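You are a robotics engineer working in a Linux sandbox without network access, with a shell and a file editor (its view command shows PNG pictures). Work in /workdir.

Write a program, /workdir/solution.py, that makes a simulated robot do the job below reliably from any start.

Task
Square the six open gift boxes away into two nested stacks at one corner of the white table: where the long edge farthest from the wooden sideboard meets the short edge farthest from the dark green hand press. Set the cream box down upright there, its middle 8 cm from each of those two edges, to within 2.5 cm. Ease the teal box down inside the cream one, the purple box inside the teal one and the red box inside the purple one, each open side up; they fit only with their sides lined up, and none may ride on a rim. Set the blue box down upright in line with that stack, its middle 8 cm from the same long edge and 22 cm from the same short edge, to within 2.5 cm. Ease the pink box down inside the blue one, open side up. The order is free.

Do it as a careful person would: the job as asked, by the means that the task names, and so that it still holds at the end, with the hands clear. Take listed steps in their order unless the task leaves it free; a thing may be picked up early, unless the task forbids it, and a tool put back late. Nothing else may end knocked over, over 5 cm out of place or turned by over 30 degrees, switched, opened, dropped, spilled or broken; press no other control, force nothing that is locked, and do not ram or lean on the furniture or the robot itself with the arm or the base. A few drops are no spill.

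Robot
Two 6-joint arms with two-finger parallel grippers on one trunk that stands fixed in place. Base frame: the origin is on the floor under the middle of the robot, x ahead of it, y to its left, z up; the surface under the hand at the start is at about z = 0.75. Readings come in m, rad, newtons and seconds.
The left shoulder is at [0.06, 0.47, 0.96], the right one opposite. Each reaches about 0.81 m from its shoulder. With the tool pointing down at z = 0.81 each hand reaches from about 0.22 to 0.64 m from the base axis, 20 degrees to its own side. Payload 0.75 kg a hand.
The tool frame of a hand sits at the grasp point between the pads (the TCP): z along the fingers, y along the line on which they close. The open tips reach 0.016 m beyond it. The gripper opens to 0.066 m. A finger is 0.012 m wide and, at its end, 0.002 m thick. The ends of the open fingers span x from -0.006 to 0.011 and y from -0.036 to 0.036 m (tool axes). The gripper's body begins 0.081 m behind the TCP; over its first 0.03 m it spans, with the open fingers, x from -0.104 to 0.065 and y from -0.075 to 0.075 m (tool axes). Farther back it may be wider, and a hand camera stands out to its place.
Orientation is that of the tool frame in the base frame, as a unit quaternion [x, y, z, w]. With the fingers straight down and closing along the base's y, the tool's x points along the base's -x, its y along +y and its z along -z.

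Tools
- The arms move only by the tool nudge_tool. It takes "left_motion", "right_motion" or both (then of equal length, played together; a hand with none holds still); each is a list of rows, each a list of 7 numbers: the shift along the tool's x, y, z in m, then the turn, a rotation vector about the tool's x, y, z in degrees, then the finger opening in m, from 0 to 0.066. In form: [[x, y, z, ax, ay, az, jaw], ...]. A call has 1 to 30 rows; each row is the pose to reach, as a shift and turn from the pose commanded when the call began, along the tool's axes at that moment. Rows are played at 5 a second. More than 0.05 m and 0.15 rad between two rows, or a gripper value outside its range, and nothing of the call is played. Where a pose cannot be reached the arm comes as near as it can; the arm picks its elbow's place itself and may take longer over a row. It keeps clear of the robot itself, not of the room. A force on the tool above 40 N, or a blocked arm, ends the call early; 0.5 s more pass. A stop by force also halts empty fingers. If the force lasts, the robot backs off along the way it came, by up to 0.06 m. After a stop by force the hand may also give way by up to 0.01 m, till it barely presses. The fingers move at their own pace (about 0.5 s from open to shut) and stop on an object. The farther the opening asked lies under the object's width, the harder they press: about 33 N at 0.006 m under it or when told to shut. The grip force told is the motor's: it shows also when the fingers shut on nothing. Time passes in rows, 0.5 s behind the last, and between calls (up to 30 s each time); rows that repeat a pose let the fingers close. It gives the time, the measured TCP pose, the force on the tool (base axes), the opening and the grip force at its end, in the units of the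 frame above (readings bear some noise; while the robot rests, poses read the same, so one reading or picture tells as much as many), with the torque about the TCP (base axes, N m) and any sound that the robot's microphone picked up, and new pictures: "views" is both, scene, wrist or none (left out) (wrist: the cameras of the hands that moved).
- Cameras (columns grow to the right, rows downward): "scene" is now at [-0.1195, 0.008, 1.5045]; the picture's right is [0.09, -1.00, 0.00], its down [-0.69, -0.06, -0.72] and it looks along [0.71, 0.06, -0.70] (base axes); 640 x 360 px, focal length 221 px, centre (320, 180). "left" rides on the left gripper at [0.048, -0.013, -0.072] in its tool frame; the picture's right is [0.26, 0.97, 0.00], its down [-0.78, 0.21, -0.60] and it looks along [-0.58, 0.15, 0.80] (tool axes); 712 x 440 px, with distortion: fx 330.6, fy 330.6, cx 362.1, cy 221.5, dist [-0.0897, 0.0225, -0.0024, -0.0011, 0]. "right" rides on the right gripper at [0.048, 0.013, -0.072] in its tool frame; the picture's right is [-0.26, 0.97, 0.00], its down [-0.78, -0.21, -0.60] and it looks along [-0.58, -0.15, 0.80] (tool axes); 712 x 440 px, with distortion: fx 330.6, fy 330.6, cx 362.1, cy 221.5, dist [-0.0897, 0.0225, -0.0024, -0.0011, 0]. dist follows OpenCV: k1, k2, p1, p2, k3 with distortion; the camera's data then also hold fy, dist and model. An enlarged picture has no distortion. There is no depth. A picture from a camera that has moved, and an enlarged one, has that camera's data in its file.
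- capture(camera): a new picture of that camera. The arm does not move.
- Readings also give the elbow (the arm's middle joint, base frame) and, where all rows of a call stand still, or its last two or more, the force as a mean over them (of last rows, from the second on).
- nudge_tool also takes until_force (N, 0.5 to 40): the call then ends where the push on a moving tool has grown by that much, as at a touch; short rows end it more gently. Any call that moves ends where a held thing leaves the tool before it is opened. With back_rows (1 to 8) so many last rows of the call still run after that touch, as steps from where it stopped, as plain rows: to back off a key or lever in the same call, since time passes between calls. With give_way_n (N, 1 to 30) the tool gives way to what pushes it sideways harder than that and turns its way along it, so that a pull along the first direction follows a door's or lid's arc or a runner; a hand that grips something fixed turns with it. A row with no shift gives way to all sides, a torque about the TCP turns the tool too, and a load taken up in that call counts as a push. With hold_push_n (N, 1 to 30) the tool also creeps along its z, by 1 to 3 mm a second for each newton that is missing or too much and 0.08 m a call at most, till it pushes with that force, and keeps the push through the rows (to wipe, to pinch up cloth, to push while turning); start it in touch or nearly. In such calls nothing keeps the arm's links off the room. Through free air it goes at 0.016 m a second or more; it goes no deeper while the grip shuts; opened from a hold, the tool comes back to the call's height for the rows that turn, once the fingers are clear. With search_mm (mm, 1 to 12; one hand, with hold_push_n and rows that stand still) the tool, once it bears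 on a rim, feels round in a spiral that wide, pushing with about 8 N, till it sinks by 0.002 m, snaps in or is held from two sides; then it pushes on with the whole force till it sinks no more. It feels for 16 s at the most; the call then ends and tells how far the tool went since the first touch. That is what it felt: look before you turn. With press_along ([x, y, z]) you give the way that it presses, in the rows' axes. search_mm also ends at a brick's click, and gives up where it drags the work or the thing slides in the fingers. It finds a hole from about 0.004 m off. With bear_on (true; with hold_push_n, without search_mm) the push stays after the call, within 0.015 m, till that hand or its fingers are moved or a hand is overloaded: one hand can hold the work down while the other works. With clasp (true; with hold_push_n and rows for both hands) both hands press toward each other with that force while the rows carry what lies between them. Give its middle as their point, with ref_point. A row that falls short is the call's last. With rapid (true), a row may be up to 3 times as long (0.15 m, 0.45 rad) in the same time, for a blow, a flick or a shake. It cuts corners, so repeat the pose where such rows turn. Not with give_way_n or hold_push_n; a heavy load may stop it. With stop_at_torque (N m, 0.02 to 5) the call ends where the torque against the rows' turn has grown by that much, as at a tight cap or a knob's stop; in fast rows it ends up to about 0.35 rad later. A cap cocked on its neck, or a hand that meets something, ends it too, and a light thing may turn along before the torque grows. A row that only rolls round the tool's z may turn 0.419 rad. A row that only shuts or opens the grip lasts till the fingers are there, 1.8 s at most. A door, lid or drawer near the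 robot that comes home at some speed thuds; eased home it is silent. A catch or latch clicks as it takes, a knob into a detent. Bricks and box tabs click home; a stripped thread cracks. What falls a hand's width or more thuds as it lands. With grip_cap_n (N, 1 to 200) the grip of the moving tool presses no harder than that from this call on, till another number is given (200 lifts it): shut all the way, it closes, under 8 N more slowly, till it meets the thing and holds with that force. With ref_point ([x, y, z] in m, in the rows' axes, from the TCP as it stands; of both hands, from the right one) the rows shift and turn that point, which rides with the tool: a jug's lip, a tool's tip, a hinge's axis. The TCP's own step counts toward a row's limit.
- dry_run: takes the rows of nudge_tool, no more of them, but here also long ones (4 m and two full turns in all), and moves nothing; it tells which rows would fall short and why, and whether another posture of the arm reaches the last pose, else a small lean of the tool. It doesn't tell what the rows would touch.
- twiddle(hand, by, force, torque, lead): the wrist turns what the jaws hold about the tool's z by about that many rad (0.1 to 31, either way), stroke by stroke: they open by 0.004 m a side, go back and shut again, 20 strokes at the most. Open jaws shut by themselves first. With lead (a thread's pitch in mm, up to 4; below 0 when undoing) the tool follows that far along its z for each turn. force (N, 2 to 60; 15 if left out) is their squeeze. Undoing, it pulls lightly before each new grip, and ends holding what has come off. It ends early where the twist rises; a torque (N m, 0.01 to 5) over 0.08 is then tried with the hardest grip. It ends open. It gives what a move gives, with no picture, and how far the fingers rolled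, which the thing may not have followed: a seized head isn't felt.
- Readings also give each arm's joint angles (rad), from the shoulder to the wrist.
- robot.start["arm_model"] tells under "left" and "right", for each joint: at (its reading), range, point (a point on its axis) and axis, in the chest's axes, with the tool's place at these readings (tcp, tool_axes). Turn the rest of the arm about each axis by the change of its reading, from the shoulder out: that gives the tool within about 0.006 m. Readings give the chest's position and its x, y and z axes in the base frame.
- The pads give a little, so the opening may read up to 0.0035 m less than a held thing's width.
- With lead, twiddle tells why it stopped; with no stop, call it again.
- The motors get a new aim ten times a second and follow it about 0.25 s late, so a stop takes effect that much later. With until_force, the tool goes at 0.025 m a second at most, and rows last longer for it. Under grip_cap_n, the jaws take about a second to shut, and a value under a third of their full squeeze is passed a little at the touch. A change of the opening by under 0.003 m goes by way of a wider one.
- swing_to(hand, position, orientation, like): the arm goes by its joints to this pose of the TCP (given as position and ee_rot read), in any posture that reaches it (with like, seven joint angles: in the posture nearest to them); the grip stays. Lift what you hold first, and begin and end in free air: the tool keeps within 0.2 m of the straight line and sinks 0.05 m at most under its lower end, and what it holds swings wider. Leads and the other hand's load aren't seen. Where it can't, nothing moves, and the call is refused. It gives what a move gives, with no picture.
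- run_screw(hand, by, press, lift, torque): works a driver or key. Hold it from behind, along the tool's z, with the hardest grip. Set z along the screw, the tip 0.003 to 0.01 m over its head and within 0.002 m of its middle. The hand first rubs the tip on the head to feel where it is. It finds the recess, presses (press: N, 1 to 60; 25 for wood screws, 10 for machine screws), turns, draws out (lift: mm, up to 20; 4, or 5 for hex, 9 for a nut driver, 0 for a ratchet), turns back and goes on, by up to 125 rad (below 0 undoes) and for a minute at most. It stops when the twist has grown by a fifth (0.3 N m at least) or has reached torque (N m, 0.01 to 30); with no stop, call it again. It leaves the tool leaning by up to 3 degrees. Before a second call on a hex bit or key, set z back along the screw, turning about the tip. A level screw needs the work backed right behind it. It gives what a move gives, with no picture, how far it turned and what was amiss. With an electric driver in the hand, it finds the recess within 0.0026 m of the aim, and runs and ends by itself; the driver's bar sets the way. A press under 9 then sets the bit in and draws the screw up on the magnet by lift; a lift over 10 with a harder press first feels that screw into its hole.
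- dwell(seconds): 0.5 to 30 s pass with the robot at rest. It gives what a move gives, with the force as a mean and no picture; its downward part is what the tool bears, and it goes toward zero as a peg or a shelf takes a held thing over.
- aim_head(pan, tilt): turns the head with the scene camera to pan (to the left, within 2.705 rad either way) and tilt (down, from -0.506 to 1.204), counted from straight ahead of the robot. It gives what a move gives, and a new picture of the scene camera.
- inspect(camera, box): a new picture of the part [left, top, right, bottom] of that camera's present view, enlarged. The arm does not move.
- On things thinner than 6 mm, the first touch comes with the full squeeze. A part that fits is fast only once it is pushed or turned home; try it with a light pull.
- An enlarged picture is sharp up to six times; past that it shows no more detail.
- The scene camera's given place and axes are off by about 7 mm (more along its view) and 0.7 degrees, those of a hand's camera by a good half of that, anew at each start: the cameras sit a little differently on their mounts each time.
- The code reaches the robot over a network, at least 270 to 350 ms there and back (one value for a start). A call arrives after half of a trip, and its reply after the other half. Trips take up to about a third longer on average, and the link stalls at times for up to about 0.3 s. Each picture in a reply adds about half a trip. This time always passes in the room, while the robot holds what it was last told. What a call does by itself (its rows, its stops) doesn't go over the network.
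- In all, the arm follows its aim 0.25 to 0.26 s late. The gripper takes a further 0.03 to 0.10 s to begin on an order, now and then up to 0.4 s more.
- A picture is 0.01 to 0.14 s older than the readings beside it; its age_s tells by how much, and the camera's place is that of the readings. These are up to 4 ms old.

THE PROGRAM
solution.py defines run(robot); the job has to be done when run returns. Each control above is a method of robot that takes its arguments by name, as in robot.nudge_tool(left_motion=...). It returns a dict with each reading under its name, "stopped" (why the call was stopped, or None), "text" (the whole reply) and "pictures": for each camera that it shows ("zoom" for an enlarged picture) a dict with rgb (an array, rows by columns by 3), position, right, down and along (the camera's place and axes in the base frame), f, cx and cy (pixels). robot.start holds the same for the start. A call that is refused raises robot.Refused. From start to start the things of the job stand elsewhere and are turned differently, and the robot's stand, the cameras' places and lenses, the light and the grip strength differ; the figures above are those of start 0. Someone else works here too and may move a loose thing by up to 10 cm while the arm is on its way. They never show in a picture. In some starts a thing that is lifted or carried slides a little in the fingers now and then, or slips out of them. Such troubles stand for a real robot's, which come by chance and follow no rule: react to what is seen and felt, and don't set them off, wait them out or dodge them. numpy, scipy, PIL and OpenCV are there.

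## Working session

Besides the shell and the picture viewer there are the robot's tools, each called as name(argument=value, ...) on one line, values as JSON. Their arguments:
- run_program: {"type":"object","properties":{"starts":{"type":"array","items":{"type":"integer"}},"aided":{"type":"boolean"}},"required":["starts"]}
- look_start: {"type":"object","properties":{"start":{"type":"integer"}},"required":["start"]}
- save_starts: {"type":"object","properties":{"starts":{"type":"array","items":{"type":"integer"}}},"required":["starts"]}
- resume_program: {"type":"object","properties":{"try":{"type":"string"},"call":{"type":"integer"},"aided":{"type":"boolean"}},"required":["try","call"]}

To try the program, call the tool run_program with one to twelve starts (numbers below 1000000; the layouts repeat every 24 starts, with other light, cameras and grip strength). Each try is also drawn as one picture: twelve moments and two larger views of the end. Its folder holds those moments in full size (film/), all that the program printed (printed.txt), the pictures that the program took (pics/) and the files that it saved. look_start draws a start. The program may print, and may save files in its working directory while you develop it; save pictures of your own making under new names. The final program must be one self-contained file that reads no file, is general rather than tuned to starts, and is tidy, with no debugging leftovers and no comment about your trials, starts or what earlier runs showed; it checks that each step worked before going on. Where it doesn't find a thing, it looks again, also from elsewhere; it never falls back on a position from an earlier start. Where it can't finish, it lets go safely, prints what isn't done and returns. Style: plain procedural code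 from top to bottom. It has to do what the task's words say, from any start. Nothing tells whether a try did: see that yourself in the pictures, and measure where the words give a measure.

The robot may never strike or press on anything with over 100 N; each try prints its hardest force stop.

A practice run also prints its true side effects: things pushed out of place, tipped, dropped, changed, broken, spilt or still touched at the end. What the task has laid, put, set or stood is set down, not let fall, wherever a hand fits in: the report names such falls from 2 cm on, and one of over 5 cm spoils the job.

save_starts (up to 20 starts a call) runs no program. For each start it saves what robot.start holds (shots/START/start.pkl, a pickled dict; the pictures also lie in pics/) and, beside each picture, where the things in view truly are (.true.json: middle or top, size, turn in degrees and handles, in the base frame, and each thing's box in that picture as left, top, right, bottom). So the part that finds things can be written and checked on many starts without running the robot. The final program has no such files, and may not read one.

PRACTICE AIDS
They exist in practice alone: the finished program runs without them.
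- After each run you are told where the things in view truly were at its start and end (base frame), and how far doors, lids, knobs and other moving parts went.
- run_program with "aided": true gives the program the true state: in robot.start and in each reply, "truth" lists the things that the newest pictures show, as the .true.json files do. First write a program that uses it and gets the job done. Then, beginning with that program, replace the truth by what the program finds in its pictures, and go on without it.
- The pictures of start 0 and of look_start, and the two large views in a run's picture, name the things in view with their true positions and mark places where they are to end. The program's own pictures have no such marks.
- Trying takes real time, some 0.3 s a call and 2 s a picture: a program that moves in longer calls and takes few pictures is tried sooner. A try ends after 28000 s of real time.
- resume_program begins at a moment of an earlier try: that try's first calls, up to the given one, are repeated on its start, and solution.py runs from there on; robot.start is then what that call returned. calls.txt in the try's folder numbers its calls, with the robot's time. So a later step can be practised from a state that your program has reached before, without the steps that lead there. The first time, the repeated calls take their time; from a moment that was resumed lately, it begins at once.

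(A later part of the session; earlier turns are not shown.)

```bash
cd /workdir && cat src/c_find.py src/d_arm.py
```

```text
# ---------------------------------------------------------------- finding the boxes and the table's corner

CELL = 0.002
GRID = np.stack(np.meshgrid(np.arange(0.12, 0.92, CELL), np.arange(-0.48, 0.52, CELL), indexing="ij"), -1)


def from_above(view, image, z):
    """The level z as it would look from straight above, on the grid."""
    return sample(image, project(view, np.dstack([GRID, np.full(GRID.shape[:2], z)])), cv2.BORDER_REPLICATE)


def paper_like(colours, name):
    """How much white-balanced colours look like the paper of a box, from 0 to 1."""
    grey = colours.mean(-1)
    strength = tint(colours, name) / (grey + 0.05)
    if name == "cream":
        return (np.ptp(colours, axis=-1) < 0.4 * grey) * (0.6 * (strength > -0.01) + 0.4 * (strength > 0.02))
    if name in ("red", "pink"):
        return 1.0 * ((strength > 0.12) & ((colours[..., 1] < 0.4 * colours[..., 0]) == (name == "red")))
    return 1.0 * (strength > 0.15)


def paper_share(view, name, at, others):
    """The share of the box's visible outer walls that shows its colour."""
    half, height, _ = BOXES[name]
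    eye = view["camera"][:3, 3]
    facing = SIDES @ unit(apply(np.linalg.inv(at), eye))
    points = apply(at, np.array([half * (SIDES[k] + s * SIDES[(k + 1) % 4]) + z * height * UP
                                 for k in range(4) if facing[k] > min(0.2, 0.9 * facing.max())
                                 for s in (-0.8, -0.55, -0.3, 0.3, 0.55, 0.8) for z in (0.3, 0.55, 0.8)]))
    pixels = project(view, points)[None]
    seen = sample(view["free"], pixels)[0] > 0.99
    for other, other_at in others.items():
        if other != name:
            seen &= ~hidden_by(points, eye, other, other_at)
    return paper_like(sample(view["image"], pixels)[0][seen], name).sum() / max(seen.sum(), 6)


def rim_candidates(view, name):
    """Upright poses on the table whose rim runs along edges of the picture, each with a score."""
    half, height, _ = BOXES[name]
    top = from_above(view, cv2.GaussianBlur(view["image"], (0, 0), 0.6), TABLE_Z + height)
    gx, gy = cv2.Sobel(top, cv2.CV_32F, 0, 1) / 8, cv2.Sobel(top, cv2.CV_32F, 1, 0) / 8
    power = cv2.blur((gx * gx + gy * gy).sum(2), (3, 3)) + 0.03 ** 2
    cos2 = cv2.blur((gx * gx - gy * gy).sum(2), (3, 3)) / power
    sin2 = cv2.blur((2 * gx * gy).sum(2), (3, 3)) / power
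    size = int(1.5 * half / CELL)
    x, y = CELL * np.mgrid[-size:size + 1, -size:size + 1]
    yaws, scores = np.radians(np.arange(0, 90, 5)), []
    for yaw in yaws:
        u, v = np.abs(x * np.cos(yaw) + y * np.sin(yaw)), np.abs(y * np.cos(yaw) - x * np.sin(yaw))
        kernel = np.exp(-0.5 * ((np.maximum(u, v) - half + WALL / 2) / CELL) ** 2) * np.sign(u - v)
        scores.append(cv2.filter2D(cos2 * np.float32(np.cos(2 * yaw)) + sin2 * np.float32(np.sin(2 * yaw)), -1,
                                   (kernel / np.abs(kernel).sum()).astype(np.float32)))
    best, which = np.max(scores, 0), np.argmax(scores, 0)
    peaks = np.argwhere((best >= cv2.dilate(best, np.ones((7, 7), np.uint8))) & (best > 0.1))
    peaks = sorted(map(tuple, peaks), key=lambda peak: -best[peak])[:80]
    return [(best[peak], upright(*GRID[peak], yaws[which[peak]])) for peak in peaks]


def find_upright(view, name, others):
    """The pose of a box that stands upright anywhere on the table, or None."""
    ranked = sorted(((score * paper_share(view, name, at, others), at) for score, at in rim_candidates(view, name)),
                    key=lambda candidate: -candidate[0])
    best_quality, best = 0.3, None
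    for score, at in ranked[:5]:
        if score > 0.03:
            boxes = {**others, name: at}
            refine([view], boxes, {name: ON_TABLE}, [STILL], COARSE[2:])
            share, count = agreement(view, name, boxes)
            quality = share * min(count / 60, 1) * paper_share(view, name, boxes[name], others)
            if quality > best_quality:
                best_quality, best = quality, boxes[name]
    return best


def colour_gain(view, name, others):
    """A map that is 1 on the box's colour, 0 where the robot or another box may hide it, and -1 elsewhere."""
    gain = -view["free"]
    for other, at in others.items():
        cv2.fillConvexPoly(gain, cv2.convexHull(project(view, corners_of(other, at)).astype(np.int32)), 0)
    gain[paper_like(cv2.blur(view["image"], (3, 3)), name) > 0.9] = 1
    return cv2.GaussianBlur(gain, (0, 0), 1.5)


def colour_cover(views, gains, name, middles, attitudes):
    """For many poses of a box's middle, how much of its colour the outer faces cover in all the views."""
    half, height, _ = BOXES[name]
    spread = np.linspace(-0.85, 0.85, 6)
    faces = [(half * (out + s * along) + z * height * UP, out, height / 18)
             for out, along in zip(SIDES, np.roll(SIDES, 1, 0)) for s in spread for z in (-0.36, 0, 0.36)]
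    faces += [(np.array([half * s, half * t, z * height / 2]), z * UP, half / 18)
              for s in spread for t in spread for z in (-1, 1)]
    points, normals, areas = (np.array(part) for part in zip(*faces))
    opening, rotations = normals[:, 2] > 0, np.swapaxes(attitudes.as_matrix(), 1, 2)
    points, normals = points @ rotations + middles[:, None], normals @ rotations
    cover = -2 * np.maximum(TABLE_Z - points[..., 2].min(1), 0)
    for view, gain in zip(views, gains):
        facing = np.maximum((normals * unit(view["camera"][:3, 3] - points)).sum(2), 0)
        seen = sample(gain, project(view, points))
        cover += (facing * np.where(opening, -np.maximum(seen, 0), seen)) @ areas
    return cover


def tumbled_candidates(views, name, others):
    """Poses in any attitude, on the table or on other boxes, that cover the box's colour best."""
    gains, random = [colour_gain(view, name, others) for view in views], np.random.default_rng(0)
    middles = random.uniform([*GRID[0, 0], TABLE_Z + 0.02], [*GRID[-1, -1], TABLE_Z + 0.12], (30000, 3))
    nearness = sum(sample(cv2.GaussianBlur(np.maximum(gain, 0), (0, 0), 15), project(view, middles[None]))[0] ** 0.5
                   for view, gain in zip(views, gains))
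    middles = np.repeat(middles[np.argsort(-nearness)[:150]], 20, 0)
    attitudes = Rotation.from_quat(random.normal(size=(len(middles), 4)))
    cover = colour_cover(views, gains, name, middles, attitudes)
    for count, stride in [(600, 0.015)] * 12 + [(200, 0.007)] * 25 + [(60, 0.003)] * 40:
        best = np.argsort(-cover)[:count]
        middles, attitudes, cover = middles[best], attitudes[best], cover[best]
        steps = random.normal(size=(count, 6)) * stride * random.uniform(0.2, 1, (count, 1))
        tried = middles + steps[:, :3], Rotation.from_rotvec(steps[:, 3:] / 0.04) * attitudes
        tried_cover = colour_cover(views, gains, name, *tried)
        better = (tried_cover > cover)[:, None]
        middles, cover = np.where(better, tried[0], middles), np.maximum(cover, tried_cover)
        attitudes = Rotation.from_quat(np.where(better, tried[1].as_quat(), attitudes.as_quat()))
    return [pose(middles[k], attitudes[k].as_matrix()) @ pose(-BOXES[name][1] / 2 * UP)
            for k in np.argsort(-cover)[:45:3]]


def find_anyhow(views, name, others):
    """The pose of a box that several views agree on, however it lies, or None."""
    guesses = [find_upright(view, name, others) for view in views[:3]] + tumbled_candidates(views, name, others)
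    best_share, best = 0.5, None
    for guess in (guess for guess in guesses if guess is not None):
        boxes = {**others, name: guess}
        refine(views, boxes, {name: IN_HAND}, [STILL] * len(views), (10, 10) + COARSE)
        share = support(views, [name], boxes)
        if share > best_share and max(paper_share(view, name, boxes[name], others) for view in views) > 0.5:
            best_share, best = share, boxes[name]
    return best


def line_profile(image, axis, offsets, spans, angle):
    """A grid image along parallel lines that cross this axis at these offsets; one row for each line."""
    line = offsets[:, None] + np.tan(angle) * spans
    rows, columns = (line, spans + 0 * line) if axis == 0 else (spans + 0 * line, line)
    return sample(image, (np.dstack([columns, rows]) - GRID[0, 0, ::-1]) / CELL)


def find_corner(view):
    """Pose of the table's near left corner, x along the short edge and y along the long one, or None.

    The robot stands at the long edge away from the sideboard, with the hand press far to its right.
    """
    top = from_above(view, cv2.GaussianBlur(view["image"], (0, 0), 0.8), TABLE_Z)
    free = from_above(view, view["free"], TABLE_Z)
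    white = np.log(np.clip(top.min(2) - 1.5 * np.maximum(top[..., 0] - top[..., 2], 0), 0.05, 1.2))
    rise_x, rise_y = (np.clip(slope, -0.15, 0.15) * free for slope in np.gradient(white))
    xs, ys, along_front = GRID[:, 0, 0], GRID[0, :, 1], np.arange(-0.3, 0.2, CELL)
    angles = np.radians(np.arange(-10, 10.1, 0.2))
    scores = np.array([line_profile(rise_x, 0, xs, along_front, angle).mean(1) for angle in angles])
    a, i = np.unravel_index(scores.argmax(), scores.shape)
    # The table top shows a front face; its upper edge is the last step before the even surface.
    behind = xs[i] + np.arange(-0.006, 0.032, CELL / 2)
    steps = np.abs(np.median(line_profile(np.gradient(top.mean(2), axis=0), 0, behind, along_front, angles[a]), 1))
    peaks = np.flatnonzero((steps[1:-1] > 0.025) & (steps[1:-1] >= np.maximum(steps[:-2], steps[2:])))
    if scores.max() < 0.05 or not len(peaks):
        return None
    front = behind[peaks[-1] + 1]
    along_left = front + np.arange(0.01, 0.42, CELL)
    falls = np.average(-line_profile(rise_y, 1, ys, along_left, -angles[a]), axis=1,
                       weights=np.where(along_left < front + 0.15, 3, 1))
    if falls.max() < 0.04:
        return None
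    slope = np.tan(angles[a])
    return upright(*np.linalg.solve([[1, -slope], [slope, 1]], [front, ys[falls.argmax()]]), -angles[a])


def find_fingertip(view, side):
    """Pixel of the leading corner of a wide open finger, in a view whose camera is given in the tool frame."""
    tip = TIP_CORNER + (0, side * WIDE_OPEN / 2, 0)
    guess = project(view, tip)
    way = unit(project(view, tip + 1e-3 * np.array([1, -0.7 * side, 0.5])) - guess)
    window = guess + np.dstack(np.meshgrid(*[np.arange(-60, 60, 1 / 3)] * 2))
    colours = sample(cv2.GaussianBlur(view["image"], (0, 0), 0.5), window)
    level = colours.max(2) + 2.5 * np.maximum(np.ptp(cv2.blur(colours, (7, 7)), axis=2) - 0.05, 0)
    dark = cv2.morphologyEx((level < 0.42).astype(np.uint8), cv2.MORPH_OPEN, np.ones((4, 4), np.uint8))
    count, labels, stats, _ = cv2.connectedComponentsWithStats(dark)
    if count < 2:
        return None
    finger = window[labels == 1 + stats[1:, cv2.CC_STAT_AREA].argmax()]
    corner = finger[np.argsort(finger @ way)[-4:]].mean(0)
    ring = corner + 7 * np.array([turn(2, angle)[:2, :2] @ way for angle in np.radians(np.arange(0, 360, 10))])
    around = sample(level, (ring[None] - window[0, 0]) * 3)[0]
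    clear = around[np.r_[-8:9]].min() > 0.48 and 6 <= (around < 0.42).sum() <= 13
    return corner if clear and np.abs(corner - guess).max() < 52 else None


# ---------------------------------------------------------------- the arms

# Where the idle hands look from: ahead, to their own side, height, and heading in degrees.
LOOKOUTS = [(0.31, 0.39, 1.03, 86), (0.42, 0.37, 1.07, 100), (0.33, 0.36, 1.10, 72)]


def shoulder_of(hand):
    return np.array([0.06, -0.47 * SENSE[hand], 0.96])


def tool_pose(hand, q):
    """Forward kinematics of the six joints."""
    sense = SENSE[hand]
    waist = turn(2, sense * q[0])
    forearm = waist @ turn(1, q[1] + q[2])
    tool = forearm @ turn(2, sense * q[3]) @ turn(1, q[4]) @ turn(2, sense * q[5])
    links = UPPER_ARM * waist @ turn(1, q[1] + CRANK) + FOREARM * forearm + HAND * tool
    return pose(shoulder_of(hand) + links[:, 2], tool)


def joints_for(hand, tools):
    """Inverse kinematics of one pose or many; a pose out of reach gives the arm stretched toward it."""
    sense = SENSE[hand]
    wrist = tools[..., :3, 3] - HAND * tools[..., :3, 2] - shoulder_of(hand)
    cosine = ((wrist ** 2).sum(-1) - UPPER_ARM ** 2 - FOREARM ** 2) / (2 * UPPER_ARM * FOREARM)
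    bend = np.arccos(np.clip(cosine, -1, np.cos(0.12)))
    lean = (np.arctan2(np.hypot(wrist[..., 0], wrist[..., 1]), wrist[..., 2])
            - np.arctan2(FOREARM * np.sin(bend), UPPER_ARM + FOREARM * np.cos(bend)))
    heading = np.arctan2(wrist[..., 1], wrist[..., 0])
    rest = np.swapaxes(turn(2, heading) @ turn(1, lean + bend), -1, -2) @ tools[..., :3, :3]
    return np.stack([sense * heading, lean - CRANK, bend + CRANK,
                     sense * np.arctan2(rest[..., 1, 2], rest[..., 0, 2]), np.arccos(np.clip(rest[..., 2, 2], -1, 1)),
                     sense * np.arctan2(rest[..., 2, 1], -rest[..., 2, 0])], -1)


def stretch_of(q):
    """Distance from the shoulder to the wrist."""
    return np.sqrt(UPPER_ARM ** 2 + FOREARM ** 2 + 2 * UPPER_ARM * FOREARM * np.cos(q[..., 2] - CRANK))


def friction_lag(q, way):
    """How far each joint rests beyond its aim after turning this way (+1 or -1), through weight and friction."""
    lever = UPPER_ARM * np.sin(q[1] + CRANK) + FOREARM * np.sin(q[1] + q[2])
    sag = np.array([0, -3 + 58 * lever, 6, 0, 0.5, 0])
    friction = np.array([2.4, 4 + 33 * lever, 8, 2.7, 4, 2.7])
    return (sag - way * friction) / 1000


def joints_now(state, hand):
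    return np.delete(state["readings"][hand + "_joint angles"], 2)


def true_tool(state, hand):
    """Where the tool is held to be: its reading, corrected by what the cameras last showed."""
    return displaced(tool_pose(hand, joints_now(state, hand)), state[hand]["error"])


def note_tool(state, hand, seen):
    state[hand]["error"] = difference(tool_pose(hand, joints_now(state, hand)), seen)


def keep(state, reply):
    state["readings"].update({key: value for key, value in reply.items() if key != "pictures"})
    return reply


def play(state, hand, aims, jaw, look=False):
    """Send the arm through these joint aims, one to a row."""
    arm = state[hand]
    arm["jaw"] = arm["jaw"] if jaw is None else jaw
    tools = [arm["aim"]]
    for q in aims:
        last, step = tools[-1], difference(tools[-1], tool_pose(hand, q))
        count = int(max(np.linalg.norm(step[:3]) / 0.048, np.linalg.norm(step[3:]) / 0.14)) + 1
        tools += [displaced(last, step * (k + 1) / count) for k in range(count)]
    for first in range(1, len(tools), 30):
        rows = []
        for tool in tools[first:first + 30]:
            step = difference(np.eye(4), np.linalg.inv(arm["aim"]) @ tool)
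            rows.append([*step[:3].tolist(), *np.degrees(step[3:]).tolist(), float(arm["jaw"])])
        views = "wrist" if look and first + 30 >= len(tools) else "none"
        reply = keep(state, state["robot"].nudge_tool(**{hand + "_motion": rows}, views=views))
        arm.update({"aim": tools[first + len(rows) - 1], "parked at": None})
        if reply["stopped"]:
            arm["aim"] = tool_pose(hand, joints_now(state, hand))
            raise Setback(f"the {hand} arm was stopped: {reply['stopped']}")
    return reply["pictures"][hand] if look else None


def follow(state, hand, path, jaw=None, look=False, touching=False):
    """Take the joints along a path, aiming each one ahead by its friction, and learn from where they end."""
    arm, start = state[hand], joints_now(state, hand)
    way = np.where(np.diff(np.vstack([start, path]), axis=0) >= 0, 1, -1)
    busy = np.abs(path - start).max(0) > 0.0008
    resting = start - joints_for(hand, arm["aim"])
    lags = np.array([np.where(busy, friction_lag(q, w) + arm["learned"][(w > 0) * 1, range(6)], resting)
                     for q, w in zip(path, way)])
    picture = play(state, hand, [start - lags[0], *(path - lags), path[-1] - lags[-1]], jaw, look)
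    if not touching:
        miss = np.clip(joints_now(state, hand) - path[-1], -0.006, 0.006)
        arm["learned"][(way[-1] > 0) * 1, range(6)] += 0.6 * miss * busy
        arm["learned"] = np.clip(arm["learned"], -0.015, 0.015)
    return picture


def eased(count):
    t = np.arange(1, count + 1) / count
    return t * t * (3 - 2 * t)


def move(state, hand, goals, speed=0.1, **options):
    """Move the tool in straight lines through these true poses."""
    tools = [tool_pose(hand, joints_now(state, hand))]
    for goal in goals:
        last, step = tools[-1], difference(tools[-1], displaced(goal, -state[hand]["error"]))
        length = max(np.linalg.norm(step[:3]), 0.25 * np.linalg.norm(step[3:]))
        tools += [displaced(last, t * step) for t in eased(int(5 * length / speed) + 2)]
    path = joints_for(hand, np.array(tools))
    if np.abs(np.diff(path, axis=0)).max() > 1.0 or np.abs(path[:, 5]).max() > 3.04:
        raise Setback(f"the {hand} wrist cannot turn that far")
    return follow(state, hand, path[1:], **options)


def travel(state, hand, goal, **options):
    """Take the empty hand to a true pose by its joints, well above the table."""
    start, end = joints_now(state, hand), joints_for(hand, displaced(goal, -state[hand]["error"]))
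    count = int((np.abs(end - start) / [0.07, 0.07, 0.1, 0.1, 0.1, 0.1]).max()) + 3
    return follow(state, hand, start + eased(count)[:, None] * (end - start), **options)


def set_jaw(state, hand, jaw, look=False):
    return play(state, hand, [joints_for(hand, state[hand]["aim"])] * 3, jaw, look)


def lookout(hand, number):
    """One of the poses in which a hand rests: out of the head's view of the boxes, its own camera on them."""
    x, aside, z, heading = LOOKOUTS[number % len(LOOKOUTS)]
    return pose((x, 0.09 - SENSE[hand] * aside, z), turn(2, SENSE[hand] * np.radians(heading)) @ turn(1, np.radians(163)))


def park(state, hand):
    """Lift the empty hand clear and take it to its lookout."""
    arm, goal = state[hand], lookout(hand, state["lookout"])
    if arm["parked at"] == state["lookout"]:
        return
    now = true_tool(state, hand)
    if now[2, 3] < 0.93:
        move(state, hand, [raised(now, 0.94 - now[2, 3])], touching=True)
    travel(state, hand, displaced(goal, arm["error"]), jaw=WIDE_OPEN, touching=True)
    # A swing ends at an absolute aim, from which the relative rows are reckoned again.
    keep(state, state["robot"].swing_to(hand=hand, position=goal[:3, 3].tolist(),
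                                        orientation=Rotation.from_matrix(goal[:3, :3]).as_quat().tolist(),
                                        like=np.insert(joints_for(hand, goal), 2, 0).tolist()))
    arm.update({"aim": goal, "parked at": state["lookout"], "aimed": False})
```

```bash
cd /workdir && cat src/e_plan.py src/f_look.py
```

```text
# ---------------------------------------------------------------- choosing grips

PINCH_DEPTH, SPREAD_DEPTH = 0.014, 0.021
FINGER_POINTS = np.array([[0.0025 + sx * (0.006 + 0.25 * up), sy * (0.012 + 0.5 * up), 0.016 - up]
                          for up in (0, 0.01, 0.02, 0.035, 0.05) for sx in (-1, 1) for sy in (-1, 1)])
BODY_POINTS = np.array([[x, y, -0.081] for x in (-0.104, -0.06, 0, 0.065) for y in (-0.075, -0.035, 0, 0.035, 0.075)]
                       + [[0.06, y, -0.066] for y in (-0.02, 0.02)])


def contents(state, name):
    """The boxes that lie inside this one, from the outermost in."""
    inner = [n for n, host in state["inside"].items() if host == name]
    return inner + contents(state, inner[0]) if inner else []


def gap_between(a, a_at, b, b_at):
    """The gap between the footprints of two boxes; below zero they overlap."""
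    gaps = []
    for one, one_at, two, two_at in ((a, a_at, b, b_at), (b, b_at, a, a_at)):
        back = np.linalg.inv(levelled(one_at, 0))
        own, corners = (corners_of(n, back @ at) @ SIDES.T for n, at in ((one, one_at), (two, two_at)))
        gaps.append((corners.min(0) - own.max(0)).max())
    return max(gaps)


def standing_out(name, host):
    """How far the rim of a box stands above that of the box it is nested in."""
    return FLOOR + BOXES[name][1] - BOXES[host][1]


def held_from_inside(name, host):
    """A box that sinks below its host's rim leaves no room for a finger outside it."""
    return host is not None and standing_out(name, host) < 0


def wall_of(state, name):
    """The thickness of a box's wall together with those of the boxes in it."""
    return BOXES[name][0] - BOXES[([name] + contents(state, name))[-1]][0] + WALL


def grips_on(state, hand, name, host):
    """All ways to hold a box on its way into this host: tool poses in the box's frame, and a cost for each."""
    half, height, _ = BOXES[name]
    spread = held_from_inside(name, host)
    depth = min(PINCH_DEPTH, standing_out(name, host) + 0.003) if host else PINCH_DEPTH
    tools, costs = [], []
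    for k, out in enumerate(SIDES):
        for flip in (1,) if spread else (1, -1):
            closing = flip * SENSE[hand] * out
            square = np.column_stack([np.cross(closing, -UP), closing, -UP])
            for lean in np.radians(np.arange(-28, 29, 4) if spread else np.arange(-48, 49, 8)):
                rotation, slant = square @ turn(1, lean), abs(np.tan(lean))
                sunk = SPREAD_DEPTH - 0.009 * slant if spread else depth / np.cos(lean) - 0.004 * slant
                for along in (0,) if spread else (0, 0.3, -0.3):
                    # The fingers cross the rim at this point.
                    entry = (not spread) * (half - wall_of(state, name) / 2) * out + along * half * SIDES[(k + 1) % 4]
                    tools.append(pose(entry + height * UP + rotation @ ((0, 0, sunk) - TIP_MIDDLE), rotation))
                    costs.append((lean / (0.28 if spread else 0.35)) ** 2 + 3 * abs(along) + 0.8 * (flip < 0))
    return np.array(tools), np.array(costs)


def stance_costs(hand, tools, obstacles):
    """A cost for standing with the tool in each of these poses, infinite where it cannot; and the joints."""
    q = joints_for(hand, tools)
    lifted = tools.copy()
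    lifted[:, 2, 3] += 0.07
    stretch = np.maximum(stretch_of(q), stretch_of(joints_for(hand, lifted)))
    cost = (np.maximum(stretch - 0.53, 0) / 0.025) ** 2 + (np.maximum(np.abs(q[:, 5]) - 2.4, 0) / 0.3) ** 2
    cost[(stretch > 0.597) | (stretch < 0.22) | (q[:, 4] < 0.35) | (np.abs(q[:, 5]) > 2.85) | (q[:, 1] > 1.18)] = np.inf
    points = np.vstack([FINGER_POINTS, BODY_POINTS]) @ np.swapaxes(tools[:, :3, :3], 1, 2) + tools[:, None, :3, 3]
    lowest = points[:, len(FINGER_POINTS):, 2].min(1) - TABLE_Z
    cost += np.where(lowest < 0.035, np.inf, (np.maximum(0.085 - lowest, 0) / 0.02) ** 2)
    for name, at in obstacles.items():
        local = apply(np.linalg.inv(at), points)
        room = np.maximum(np.abs(local[..., :2]).max(-1) - BOXES[name][0], local[..., 2] - BOXES[name][1]).min(1)
        cost += np.where(room < -0.004, np.inf, (np.maximum(0.012 - room, 0) / 0.005) ** 2)
    return cost, q


def plan_carry(state, name, start, goal, host=None):
    """The best way to take a box from one pose to another: (cost, hand, grip, goal turned by quarters)."""
    load = [name] + contents(state, name)
    others = {n: at for n, at in state["boxes"].items() if n not in load}
    stack = [n for n in others if n == host or host in contents(state, n)]
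    best = (np.inf, None, None, None)
    for hand in SENSE:
        grips, costs = grips_on(state, hand, name, host)
        at_start, q_start = stance_costs(hand, start @ grips, others)
        costs = costs * (2 if host else 1) + at_start
        for failed in state[hand]["failed"][name]:
            costs += 1.5 * ((start[:3, :3] @ grips[:, :3, :3] * failed[:3, :3]).sum((1, 2)) > 2.7)
        grips, q_start, costs = (part[costs < best[0]] for part in (grips, q_start, costs))
        for quarter in range(4 if len(grips) else 0):
            end = goal @ pose(rotation=turn(2, quarter * np.pi / 2))
            at_end, q_end = stance_costs(hand, end @ grips, {n: others[n] for n in others if n not in stack})
            twist = abs(yaw_of(end @ np.linalg.inv(start)))
            total = costs + at_end + 0.4 * twist ** 2
            total[(np.abs(q_end - q_start)[:, 5] > 2.9) | (twist > 2.5)] = np.inf
            if total.min() < best[0]:
                best = (total.min(), hand, grips[total.argmin()], end)
    return best


def place_of(state, name):
    """Where the task wants one of the two outer boxes."""
    from_long, from_short = PLACES[name]
    return state["corner"] @ pose((from_long, -from_short, 0))


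def in_place(state, name):
    """Whether a box is seen to be where the task wants it, and so are the boxes round it."""
    if name not in state["boxes"] or state["corner"] is None:
        return False
    if name in HOSTS:
        return name in state["inside"] and in_place(state, HOSTS[name])
    miss = np.linalg.norm(difference(place_of(state, name), state["boxes"][name])[:3])
    return not askew(state, name) and miss < (0.018 if contents(state, name) else 0.01)


def askew(state, name):
    """Whether a box stands neither on the table nor in its host."""
    at = state["boxes"][name]
    return name not in state["inside"] and (tilt_of(at) > 0.01 or abs(at[2, 3] - TABLE_Z) > 0.001)


def goal_of(state, name):
    """Where a box is to go; for one whose host is not yet in place, where that will be."""
    if name not in HOSTS:
        return place_of(state, name)
    host = HOSTS[name]
    return raised(state["boxes"][host] if in_place(state, host) else goal_of(state, host), FLOOR)


def free_spots(state, name):
    """Poses on the bare front part of the table where this box can stand for a while."""
    load = [name] + contents(state, name)
    taken = [(n, at) for n, at in state["boxes"].items() if n not in load] + [(n, place_of(state, n)) for n in PLACES]
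    spots = [state["corner"] @ pose((x, -y, 0))
             for x in np.arange(0.07, 0.26, 0.03) for y in np.arange(0.07, 0.62, 0.03)]
    return [spot for spot in spots if all(gap_between(name, spot, n, at) > 0.025 for n, at in taken)]


def plan_by_way_of_spot(state, name):
    """The best first leg to a free spot from which the box can go on to its goal, with the cost of both legs."""
    start, goal, host = state["boxes"][name], goal_of(state, name), HOSTS.get(name)
    best = (np.inf, None, None, None)
    onward = [(min(plan_carry(state, name, spot, goal, host)[0], 50), spot) for spot in free_spots(state, name)]
    for later, spot in sorted(onward, key=lambda leg: leg[0]):
        if later < best[0]:
            cost, *first = plan_carry(state, name, start, spot)
            best = min(best, (cost + later, *first), key=lambda plan: plan[0])
    return best


# ---------------------------------------------------------------- looking

WORKPLACE = np.array([0.44, 0.03, 0.77])


def look_at(state, camera, centre, half_width):
    """An enlarged view about a point, from the head's camera or from that of a parked hand."""
    eye = state["eyes"][camera]
    size = np.array(eye["image"].shape[1::-1])
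    depth = (centre - eye["camera"][:3, 3]) @ eye["camera"][:3, 2]
    reach = size / 2 * np.clip(2 * eye["f"] * half_width / depth / size[0], 1 / 6, 1)
    middle = np.clip(project(eye, centre), reach, size - reach)
    box = np.round(np.r_[middle - reach, middle + reach]).astype(int).tolist()
    picture = state["robot"].inspect(camera=camera, box=box)["pictures"]["zoom"]
    eye["reported"] = camera_of(picture)
    return make_view(picture, displaced(eye["reported"], eye["offset"]))


def note_eye(state, camera, view):
    """Keep a camera's fitted pose as a correction to the one that the robot reports."""
    eye = state["eyes"][camera]
    eye.update(camera=view["camera"], offset=difference(eye["reported"], view["camera"]))


def calibrate_mount(state, hand, picture):
    """Learn where a hand's camera truly sits from the pixels at which it sees the wide open fingertips."""
    arm = state[hand]
    view = make_view(picture, arm["given mount"])
    for side in (-1, 1):
        pixel = find_fingertip(view, side)
        if pixel is not None:
            arm["tips"].setdefault(side, []).append(pixel)
    if arm["tips"]:
        tips = np.array([TIP_CORNER + (0, side * WIDE_OPEN / 2, 0) for side in arm["tips"]])
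        pixels = np.array([np.median(found, axis=0) for found in arm["tips"].values()])
        shift = least_squares(lambda s: np.r_[(project(view, tips - s) - pixels).ravel(), s / 0.008],
                              np.zeros(3), x_scale=0.001).x
        arm["mount"] = pose(shift) @ arm["given mount"]


def put(state, name, at):
    """Note a new pose for a box, and for all that it holds."""
    change = at @ np.linalg.inv(state["boxes"][name])
    for n in [name] + contents(state, name):
        state["boxes"][n] = change @ state["boxes"][n]


def forget(state, name):
    for n in [name] + contents(state, name):
        state["boxes"].pop(n, None)
        state["inside"].pop(n, None)


def settle(state, name, reach):
    """Take a nearly level box to stand in its host, if it is within this reach of that, or on the table."""
    boxes, host = state["boxes"], HOSTS.get(name)
    at = boxes[name]
    if tilt_of(at) < 0.07:
        if host in boxes and not askew(state, host) and np.linalg.norm(raised(boxes[host], FLOOR)[:3, 3] - at[:3, 3]) < reach:
            boxes[name], state["inside"][name] = levelled(at, boxes[host][2, 3] + FLOOR), host
        elif abs(at[2, 3] - TABLE_Z) < 0.004:
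            boxes[name] = levelled(at, TABLE_Z)


def side_view(state, hand):
    """A view of all the boxes from a parked hand, its camera's pose fitted to those that are known."""
    if not state[hand]["aimed"]:
        state["eyes"][hand]["camera"] = true_tool(state, hand) @ state[hand]["mount"]
    view = look_at(state, hand, WORKPLACE + (-0.02, 0.05, 0), 0.3)
    if not state[hand]["aimed"]:
        place_camera(view, state["boxes"], {}, afresh=True)
    return view


def find_from_head(state, scene):
    """Check the known boxes against the head's view, and seek the others on the table or else in their hosts."""
    boxes = state["boxes"]
    refine([scene], boxes, {name: ON_TABLE / 4 for name in boxes}, [STILL], COARSE[2:])
    for name in [n for n in boxes if n not in state["inside"] and agreement(scene, n, boxes)[0] < 0.4]:
        forget(state, name)
    for name in sorted(set(BOXES) - set(boxes), key=BOXES.get):
        at = find_upright(scene, name, boxes)
        if at is not None:
            boxes[name] = at
    for name, host in HOSTS.items():
        if name in boxes or (host in boxes and not askew(state, host)):
            boxes.setdefault(name, boxes.get(host))
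            settle(state, name, 0.016)


def survey(state, half_width):
    """Park both hands and find where the boxes stand, from the head and from both hands."""
    boxes, inside = state["boxes"], state["inside"]
    for hand in SENSE:
        park(state, hand)
    scene = look_at(state, "scene", WORKPLACE, half_width)
    find_from_head(state, scene)
    # The first look at the boxes also shows how the head's camera truly stands to the table.
    scene_play = np.array([0, 0, 0.008, 0.004, 0.004, 0]) * (state["corner"] is None)
    refine([scene], boxes, {name: ON_TABLE / 4 for name in boxes}, [scene_play], COARSE[2:])
    views = [scene] + [side_view(state, hand) for hand in SENSE]
    refine(views, boxes, {name: ON_TABLE / 4 for name in boxes}, [scene_play, HAND_PLAY, HAND_PLAY], COARSE[2:] + FINE)
    for camera, view in zip(("scene", *SENSE), views):
        note_eye(state, camera, view)
    for hand in SENSE:
        note_tool(state, hand, state["eyes"][hand]["camera"] @ np.linalg.inv(state[hand]["mount"]))
        state[hand]["aimed"] = True
    views += [look_at(state, "scene", boxes[name][:3, 3] + 0.04 * UP, 0.15) for name in boxes
              if not contents(state, name) and (name in inside or support(views, [name], boxes) < 0.7)]
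    refine(views, boxes, {name: ON_TABLE / 8 for name in boxes}, [STILL] * len(views), FINE)
    for name in BOXES:
        if name in boxes:
            off_centre = np.linalg.norm(boxes[name][:2, 3] - boxes[inside.get(name, name)][:2, 3])
            if support(views, [name], boxes) < 0.55 or off_centre > 0.0055:
                forget(state, name)
    for name in [n for n in BOXES if n not in boxes]:
        at = find_anyhow(views, name, boxes)
        if at is not None:
            boxes[name] = at
            settle(state, name, 0.006)
    for view in views[:3]:
        if state["corner"] is None:
            state["corner"] = find_corner(view)
    return views


def look_over(state):
    """Survey the table; while a box or the corner is missing, do so again from elsewhere and more widely."""
    for attempt in range(len(LOOKOUTS)):
        state["lookout"] += attempt > 0
        survey(state, 0.45 + 0.1 * attempt)
        if len(state["boxes"]) == len(BOXES) and state["corner"] is not None:
            return


def sight(state, hand, picture, name, afresh):
    """Find the true pose of a hand from its camera's picture of the box below it."""
    boxes, mount = state["boxes"], state[hand]["mount"]
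    expected = true_tool(state, hand) @ mount
    view = make_view(picture, expected)
    place_camera(view, boxes, {name: ON_TABLE / 20}, afresh)
    share, count = agreement(view, name, boxes)
    if share < 0.42 or count < 20 or np.linalg.norm(difference(expected, view["camera"])[:3]) > 0.03:
        raise Setback(f"the {name} box is not where it was")
    note_tool(state, hand, view["camera"] @ np.linalg.inv(mount))
    return view


def holds(state, hand):
    """Whether a box keeps the fingers from the opening that they were given."""
    return state[hand]["grip"] is not None and abs(state["readings"][hand + "_width"] - state[hand]["jaw"]) > 0.0008


def check_grip(state, hand, picture, name):
    """Make sure that the box is in the hand, and note how it has slid between the pads."""
    arm = state[hand]
    if not holds(state, hand):
        raise Setback(f"the {name} box is not between the fingers")
    view, fits = make_view(picture, arm["mount"]), []
    for slide, swivel in [(slide, swivel) for swivel in (0, 0.15, -0.15) for slide in (0, 0.005, 0.01)]:
        slid = pose(TIP_MIDDLE + (0, 0, slide), turn(1, swivel)) @ pose(-TIP_MIDDLE)
        load = {name: slid @ np.linalg.inv(arm["grip"])}
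        refine([view], load, {name: BETWEEN_PADS}, [STILL], (10, 10) + COARSE if fits else COARSE)
        fits.append((agreement(view, name, load)[0] + (0 if fits else 0.05), np.linalg.inv(load[name])))
        if fits[0][0] > 0.7:
            break
    share, grip = max(fits, key=lambda fit: fit[0])
    if share > 0.45:
        arm["grip"] = grip
    put(state, name, true_tool(state, hand) @ np.linalg.inv(arm["grip"]))


def centre_on(views, boxes, name, span):
    """Coarsely shift a box, in place, to where two views show its outline."""
    middle = boxes[name][:3, 3] + BOXES[name][1] / 2 * UP
    slopes = [(project(view, middle + 0.001 * np.eye(3)) - project(view, middle)).T / 0.001 for view in views]
    shifts = [likely_shifts(view, [name], boxes, span)[0][1] for view in views]
    step = np.linalg.lstsq(np.vstack(slopes), np.concatenate(shifts), rcond=None)[0]
    boxes[name] = displaced(boxes[name], np.r_[step, 0, 0, 0])


def watch_load(state, hand, name, host):
    """Find the held box, and the stack it is to enter, from the head and from the idle hand."""
    boxes, grip, fits = state["boxes"], state[hand]["grip"], []
    if not holds(state, hand):
        raise Setback(f"the {name} box is not between the fingers")
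    put(state, name, true_tool(state, hand) @ np.linalg.inv(grip))
    given = [look_at(state, camera, boxes[name][:3, 3], 0.15) for camera in ("scene", OTHER[hand])]
    below = [n for n in boxes if n == host or host in contents(state, n)]
    rest = [n for n in boxes if n not in below + [name] + contents(state, name)]
    for coarse in (False, True):
        seen, views = dict(boxes), [dict(view) for view in given]
        if coarse:
            centre_on(views, seen, name, 54)
        # With a host in view only the boxes' relation counts, so both cameras may give way.
        camera_play = [LOOSE, LOOSE] if below else [STILL, SLIGHT * (4 if coarse else 1)]
        refine(views, seen, {name: IN_HAND / (2 if coarse else 4), **{n: ON_TABLE / 8 for n in below}},
               camera_play, (10, 10) * coarse + COARSE, rest)
        fits.append((support(views, [name], seen) - 0.05 * coarse, seen, views))
        if fits[0][0] > 0.72:
            break
    share, seen, views = max(fits, key=lambda fit: fit[0])
    if share < 0.45:
        raise Setback(f"the {name} box is not seen in the hand")
    if below and support(views, below, seen) < 0.45:
        raise Setback(f"the {host} box is not where it was")
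    boxes.update({n: seen[n] for n in below})
    put(state, name, seen[name])
    note_tool(state, hand, seen[name] @ grip)
    note_eye(state, OTHER[hand], views[1])
    return views
```

```bash
cd /workdir && cat src/g_carry.py src/h_run.py; cat trace.py
```

```text
# ---------------------------------------------------------------- moving one box

SINKING = 0.008


def take(state, hand, name, grip, spread):
    """Pinch a wall of the box, or spread the fingers inside it, guided by the hand's camera."""
    boxes = state["boxes"]
    jaw = 0.036 if spread else 0.015 + 2 * wall_of(state, name)
    top = max((np.linalg.inv(boxes[name]) @ boxes[n])[2, 3] + BOXES[n][1] for n in [name] + contents(state, name))
    sunk = (apply(grip, TIP_MIDDLE)[2] - top) / grip[2, 2]
    picture = travel(state, hand, boxes[name] @ grip @ pose((0, 0, -sunk - 0.08)), jaw=WIDE_OPEN, look=True)
    calibrate_mount(state, hand, picture)
    sight(state, hand, picture, name, True)
    for back, tolerance in ((sunk + 0.035, 0.02), (sunk + 0.011, 0.004), (0, 0.003)):
        stance = grip @ pose((0, 0, -back))
        for _ in range(3):
            picture = move(state, hand, [boxes[name] @ stance], speed=0.06, jaw=jaw, look=True)
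            sight(state, hand, picture, name, False)
            miss = difference(stance, np.linalg.inv(boxes[name]) @ true_tool(state, hand))
            if max(np.linalg.norm(miss[:2]), 2 * abs(miss[2]), 0.08 * np.linalg.norm(miss[3:])) < tolerance:
                break
    # The fingers centre the box along their line of closing; across that line it stays as it was seen.
    state[hand]["grip"] = pose(miss[:3] - (miss[:3] @ grip[:3, 1]) * grip[:3, 1]) @ grip
    picture = set_jaw(state, hand, WIDE_OPEN if spread else 0.0, look=True)
    if not spread and state["readings"][hand + "_width"] > wall_of(state, name) + 0.002:
        let_go(state, hand, 0.014)
        raise Setback(f"the fingers caught more than the wall of the {name} box")
    check_grip(state, hand, picture, name)


def carrying_height(state, name, start, goal):
    """The level at which the underside of the box clears all that lies on its straight way."""
    load = [name] + contents(state, name)
    route = [displaced(start, t * difference(start, goal)) for t in np.linspace(0.15, 1, 18)]
    tops = [corners_of(n, at)[:, 2].max() for n, at in state["boxes"].items()
            if n not in load and any(gap_between(name, step, n, at) < 0.02 for step in route)]
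    return max(tops + [TABLE_Z + 0.005]) + 0.028


def carry(state, hand, name, goal):
    """Lift the box straight up, level it, and take it to above its goal."""
    start = state["boxes"][name]
    level = carrying_height(state, name, start, goal)
    stages = [(levelled(start, level), 0.06), (levelled(goal, level), 0.12)]
    if askew(state, name):
        lifted = raised(start, max(level - corners_of(name, start)[:, 2].min(), 0.01))
        stages = [(lifted, 0.05), (levelled(lifted, max(lifted[2, 3] * (tilt_of(start) < 0.8), level)), 0.06), stages[1]]
    for at, speed in stages:
        check_grip(state, hand, move(state, hand, [at @ state[hand]["grip"]], speed=speed, look=True), name)


def steer(state, hand, name, host, goal):
    """Move the held box toward a pose given in its host's frame; returns where its lower corners miss that pose."""
    boxes = state["boxes"]
    move(state, hand, [boxes.get(host, np.eye(4)) @ goal @ state[hand]["grip"]], speed=0.04)
    watch_load(state, hand, name, host)
    frame = np.linalg.inv(boxes.get(host, np.eye(4)))
    return (corners_of(name, frame @ boxes[name]) - corners_of(name, goal))[:4]


def let_go(state, hand, play):
    """Give the fingers this much play and draw them out of the box."""
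    arm, width = state[hand], state["readings"][hand + "_width"]
    arm["grip"] = None
    set_jaw(state, hand, width + play if arm["jaw"] == 0 else width - 0.016)
    move(state, hand, [raised(true_tool(state, hand), 0.04)], speed=0.05)


def set_down(state, hand, name, goal):
    """Lower the held box onto the table and let go."""
    watch_load(state, hand, name, None)
    for _ in range(3):
        if np.abs(steer(state, hand, name, None, raised(goal, 0.008))).max() < 0.004:
            break
    for depth in (0.001, 0.002, 0.003):
        if steer(state, hand, name, None, raised(goal, -depth))[:, 2].mean() - depth < 0.0015:
            break
    put(state, name, levelled(state["boxes"][name], TABLE_Z))
    let_go(state, hand, 0.014)


def enter(state, hand, name, host, at_rim):
    """Line the held box up just over its host's rim and dip it in; tells whether all four corners went in."""
    for _ in range(5):
        miss = steer(state, hand, name, host, raised(at_rim, 0.004))
        if np.abs(miss[:, :2]).max() < 0.0014 and np.ptp(miss[:, 2]) < 0.002:
            break
    for depth in (0.004, 0.006):
        miss = steer(state, hand, name, host, raised(at_rim, -depth))
        if miss[:, 2].max() < depth - 0.0015:
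            return True
        if np.abs(miss[:, :2]).max() > 0.002:
            break
    return False


def ease_in(state, hand, name, host, goal):
    """Lower the held box into its host as far as the fingers can go, and let go."""
    boxes = state["boxes"]
    goal = np.linalg.inv(boxes[host]) @ goal
    rim = BOXES[host][1] - FLOOR
    watch_load(state, hand, name, host)
    steer(state, hand, name, host, raised(goal, rim + 0.012))
    if not any(enter(state, hand, name, host, raised(goal, rim)) for _ in range(4)):
        raise Setback(f"the {name} box does not go into the {host} one")
    # Spread fingers widen upward, and meet the host's rim when the box has sunk some way below it.
    rest = max(-standing_out(name, host) - SINKING, 0) - 0.001
    steer(state, hand, name, host, raised(goal, (rim + rest) / 2))
    move(state, hand, [boxes[host] @ raised(goal, rest) @ state[hand]["grip"]], speed=0.04, touching=True)
    put(state, name, boxes[host] @ goal)
    state["inside"][name] = host
    let_go(state, hand, 0.005)


def put_back(state, hand, name, refuge):
    """Stand a held box on a place that is known to be free, by the arm's readings alone."""
    now = true_tool(state, hand) @ np.linalg.inv(state[hand]["grip"])
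    level = max(carrying_height(state, name, now, refuge), now[2, 3])
    move(state, hand, [levelled(at, level) @ state[hand]["grip"] for at in (now, refuge)], speed=0.08)
    move(state, hand, [refuge @ state[hand]["grip"]], speed=0.04, touching=True)


def shift_box(state, name, plan, host=None):
    """Take a box to the goal of its plan: into the host if there is one, else onto the table."""
    _, hand, grip, goal = plan
    if hand is None:
        raise Setback(f"no hand can take the {name} box")
    origin = state["boxes"][name]
    refuge = goal if askew(state, name) else origin
    try:
        take(state, hand, name, grip, held_from_inside(name, host))
        carry(state, hand, name, goal)
        if host:
            ease_in(state, hand, name, host, goal)
        else:
            set_down(state, hand, name, goal)
    except (Setback, state["robot"].Refused):
        state[hand]["failed"][name].append(origin @ grip)
        try:
            if holds(state, hand):
                put_back(state, hand, name, refuge)
        finally:
            forget(state, name)
            if holds(state, hand):
                let_go(state, hand, 0.014)
            state[hand]["grip"] = None
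        raise


# ---------------------------------------------------------------- the job

MOST_MOVES, MOST_SETBACKS = 45, 8


def begin(robot):
    """Turn the head to the table and gather what is known of the hands and the cameras."""
    state = {"robot": robot, "readings": {}, "boxes": {}, "inside": {}, "eyes": {}, "corner": None, "lookout": 0}
    keep(state, robot.start)
    for hand in SENSE:
        picture = robot.start["pictures"][hand]
        tool = pose(robot.start[hand + "_position"], Rotation.from_quat(robot.start[hand + "_ee_rot"]).as_matrix())
        mount = np.linalg.inv(tool) @ camera_of(picture)
        state[hand] = {"aim": tool, "jaw": WIDE_OPEN, "grip": None, "parked at": None, "aimed": False,
                       "learned": np.zeros((2, 6)), "error": np.zeros(6), "failed": {name: [] for name in BOXES},
                       "tips": {}, "given mount": mount, "mount": mount}
        calibrate_mount(state, hand, picture)
    pictures = {**robot.start["pictures"], **robot.aim_head(pan=0.05, tilt=0.88)["pictures"]}
    for camera, picture in pictures.items():
        state["eyes"][camera] = {**make_view(picture, camera_of(picture)), "offset": np.zeros(6)}
    return state


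def next_box(state, setbacks):
    """The box to see to next: the highest of those that lie askew, else the first whose place is ready."""
    if state["corner"] is None:
        return None
    boxes = state["boxes"]
    open_ones = [n for n in BOXES if n in boxes and n not in state["inside"] and setbacks[n] < MOST_SETBACKS]
    fallen = sorted((n for n in open_ones if askew(state, n)), key=lambda n: -boxes[n][2, 3])
    ready = [n for n in open_ones if not in_place(state, n) and (n in PLACES or in_place(state, HOSTS[n]))]
    return next(iter(fallen + ready), None)


def advance(state, name):
    """Make one move toward getting this box into its place."""
    boxes, goal, host = state["boxes"], goal_of(state, name), HOSTS.get(name)
    if askew(state, name):
        return shift_box(state, name, plan_by_way_of_spot(state, name))
    for other in boxes if host is None else ():
        if other != name and other not in state["inside"] and gap_between(name, goal, other, boxes[other]) < 0.006:
            return shift_box(state, other, plan_by_way_of_spot(state, other))
    direct = plan_carry(state, name, boxes[name], goal, host)
    if direct[0] > 5:
        relay = plan_by_way_of_spot(state, name)
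        if relay[0] + 4 < direct[0]:
            return shift_box(state, name, relay)
    return shift_box(state, name, direct, host)


def run(robot):
    state, setbacks = begin(robot), dict.fromkeys(BOXES, 0)
    for moves_left in reversed(range(MOST_MOVES)):
        name = None
        try:
            look_over(state)
            name = next_box(state, setbacks)
            if name is None or not moves_left:
                break
            advance(state, name)
            state["lookout"] = 0
        except (Setback, robot.Refused) as setback:
            print("Setback:", setback)
            if name is not None:
                setbacks[name] += 1
                state["lookout"] = setbacks[name] // 3
    for name in BOXES:
        if not in_place(state, name):
            print(f"Not done: the {name} box is", "not in its place." if name in state["boxes"] else "not found.")


# ======== development only
import pickle as _pickle, traceback as _tb, time as _time
np.set_printoptions(precision=1, suppress=True, linewidth=200)
import builtins as _b
_OUT=[]
def print(*a,**k):
    _OUT.append(' '.join(str(x) for x in a))
_LOG=[];_TRUTH={};_S={}
_U=np.array([1e3,1e3,1e3,57.3,57.3,57.3])
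class _Rec:
    def __init__(s,r):
        s.r=r;s.start=r.start;s.Refused=r.Refused;_LOG.append(('start',{},r.start))
    def __getattr__(s,k):
        def f(**kw):
            try: o=getattr(s.r,k)(**kw)
            except s.r.Refused as e:
                _LOG.append((k,kw,str(e)));print('REFUSED',k,e);raise
            _LOG.append((k,kw,{**o,'pictures':{c:{**p,'rgb':None} for c,p in o.get('pictures',{}).items()}}))
            if o.get('stopped'): print('   STOP',len(_LOG)-1,o['stopped'])
            return o
        return f
def _truth(state,name):
    for k,kw,o in _LOG[::-1][:2]:
        if isinstance(o,dict) and isinstance(o.get('truth'),list):
            key={'cream':'large','teal':'wide','purple':'tall','blue':'medium'}.get(name,'small')+' gift box'
            c=[t for t in o['truth'] if t['name']==key]
            if c: return min(c,key=lambda t:np.linalg.norm(np.array(t['centre'])-state['boxes'][name][:3,3]))
def _wrap(name,after=None,before=None):
    f=globals()[name]
    def g(*a,**k):
        if before: before(*a,**k)
        o=f(*a,**k)
        if after: after(o,*a,**k)
        return o
    globals()[name]=g
def _n(): return '#%d'%(len(_LOG)-1)
def _ag(views,n,boxes): return '/'.join('%.2f:%d'%agreement(v,n,boxes) for v in views)
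def _survey(o,state,hw):
    B=state['boxes']
    print(_n(),'survey t=%.0f'%state['readings']['time'],'corner',None if state['corner'] is None else state['corner'][:2,3]*1e3,state['inside'],'errL',state['left']['error']*_U,'errR',state['right']['error']*_U)
    for n in B: print('     ',n,B[n][:3,3]*1e3,'%.1f'%np.degrees(square_angle(yaw_of(B[n]))),'tilt %.1f'%np.degrees(tilt_of(B[n])),_ag(o,n,B))
def _sight(o,state,hand,picture,name,afresh):
    t=np.linalg.inv(state['boxes'][name])@true_tool(state,hand)
    print(_n(),'  sight',name,_ag([o],name,state['boxes']),'err',state[hand]['error']*_U,'miss',difference(state['boxes'][name]@_S['grip'],true_tool(state,hand))*_U)
def _grip0(state,hand,picture,name): _S['g0']=state[hand]['grip']
def _grip(o,state,hand,picture,name):
    o=state[hand]['grip'];grip=_S['g0']
    v=make_view(picture,true_tool(state,hand)@state[hand]['mount']);tip=apply(o,TIP_MIDDLE)
    print(_n(),'  grip',name,_ag([v],name,{name:state['boxes'][name]}),'w %.1f'%(state['readings'][hand+'_width']*1e3),'change',difference(grip,o)*_U,'depth %.1f wall %.1f'%((BOXES[name][1]-tip[2])*1e3,(np.abs(tip[:2]).max()-BOXES[name][0])*1e3))
def _watch(o,state,hand,name,host):
    B=state['boxes'];s=''
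    if host:
        r=np.linalg.inv(B[host])@B[name];d=B[name][:3,3]-B[host][:3,3]
        s='rel xy %s over rim %s yaw %.1f'%(d[:2]*1e3,(corners_of(name,r)[:4][:,2]-BOXES[host][1])*1e3,np.degrees(square_angle(yaw_of(r))))+' host '+_ag(o,host,B)+str(B[host][:2,3]*1e3)
        a,b=_truth(state,name),_truth(state,host)
        if a and b: s+=' TRUE %s z %.0f yaw %.0f tilt %s'%((np.array(a['centre'])-b['centre'])[:2]*1e3,(a['foot_top_z'][0]-b['foot_top_z'][1])*1e3,(a['yaw']-b['yaw']+45)%90-45,a['tilt'])
    else:
        s='at %s z %s yaw %.1f'%(B[name][:2,3]*1e3,(corners_of(name,B[name])[:4][:,2]-TABLE_Z)*1e3,np.degrees(square_angle(yaw_of(B[name]))))
        a=_truth(state,name)
        if a: s+=' TRUE %s %s tilt %s'%(a['centre'],a['foot_top_z'],a['tilt'])
    print(_n(),'  watch',name,_ag(o,name,B),s,'err',state[hand]['error']*_U)
def _shift(state,name,plan,host=None):
    _S['grip']=plan[2]
    if plan[1]: print(_n(),'SHIFT',name,'->',host or plan[3][:2,3]*1e3,plan[1],'cost %.1f lean %.0f'%(plan[0],np.degrees(np.arccos(-plan[2][2,2]))),'q',joints_for(plan[1],state['boxes'][name]@plan[2]),joints_for(plan[1],plan[3]@plan[2]),'mount',(state[plan[1]]['mount']-state[plan[1]]['given mount'])[:3,3]*1e3,{k:len(v) for k,v in state[plan[1]]['tips'].items()})
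def _follow(o,state,hand,path,**k):
    if _S.get('joints',0): print(_n(),'      joints miss',(joints_now(state,hand)-path[-1])*1e3,'tool',difference(tool_pose(hand,path[-1]),tool_pose(hand,joints_now(state,hand)))[:3]*1e3,'F',np.array(state['readings'][hand+'_force']))
_wrap('survey',_survey);_wrap('sight',_sight);_wrap('check_grip',_grip,_grip0);_wrap('watch_load',_watch);_wrap('shift_box',None,_shift);_wrap('follow',_follow)
_SNAP=[]
def _snap(tag):
    def f(state,*a,**k):
        c={k_:(dict(v) if isinstance(v,dict) else v) for k_,v in state.items() if k_ not in('robot','eyes')}
        c['eyes']={n:{k_:v for k_,v in e.items() if k_ not in('image','free','maps')} for n,e in state['eyes'].items()}
        _SNAP.append((len(_LOG)-1,tag,_pickle.loads(_pickle.dumps(c)),[x for x in a if not isinstance(x,dict)]))
    return f
for _f in ('survey','sight','check_grip','watch_load','shift_box'): _wrap(_f,None,_snap(_f))
_run=run
def run(robot):
    t0=_time.process_time()
    try: _run(_Rec(robot))
    except Exception: print(_tb.format_exc())
    finally:
        if type(robot).__name__!='Fake':
            _pickle.dump([(k,kw,o if isinstance(o,str) else {**o,'pictures':{c:{**p,'rgb':None} for c,p in o.get('pictures',{}).items()}}) for k,kw,o in _LOG],open('log.pkl','wb'))
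            _pickle.dump(_SNAP,open('snap.pkl','wb'))
            open('trace.txt','w').write('\n'.join(_OUT)+'\n')
        _b.print([o[:1500] for o in _OUT if o.startswith(('Not done','Traceback','Setback'))],'setbacks',sum('Setback:' in o for o in _OUT),'calls',len(_LOG),'pics',sum(len(o.get('pictures',{})) for k,kw,o in _LOG if isinstance(o,dict)),'cpu %.0f'%(_time.process_time()-t0))
```

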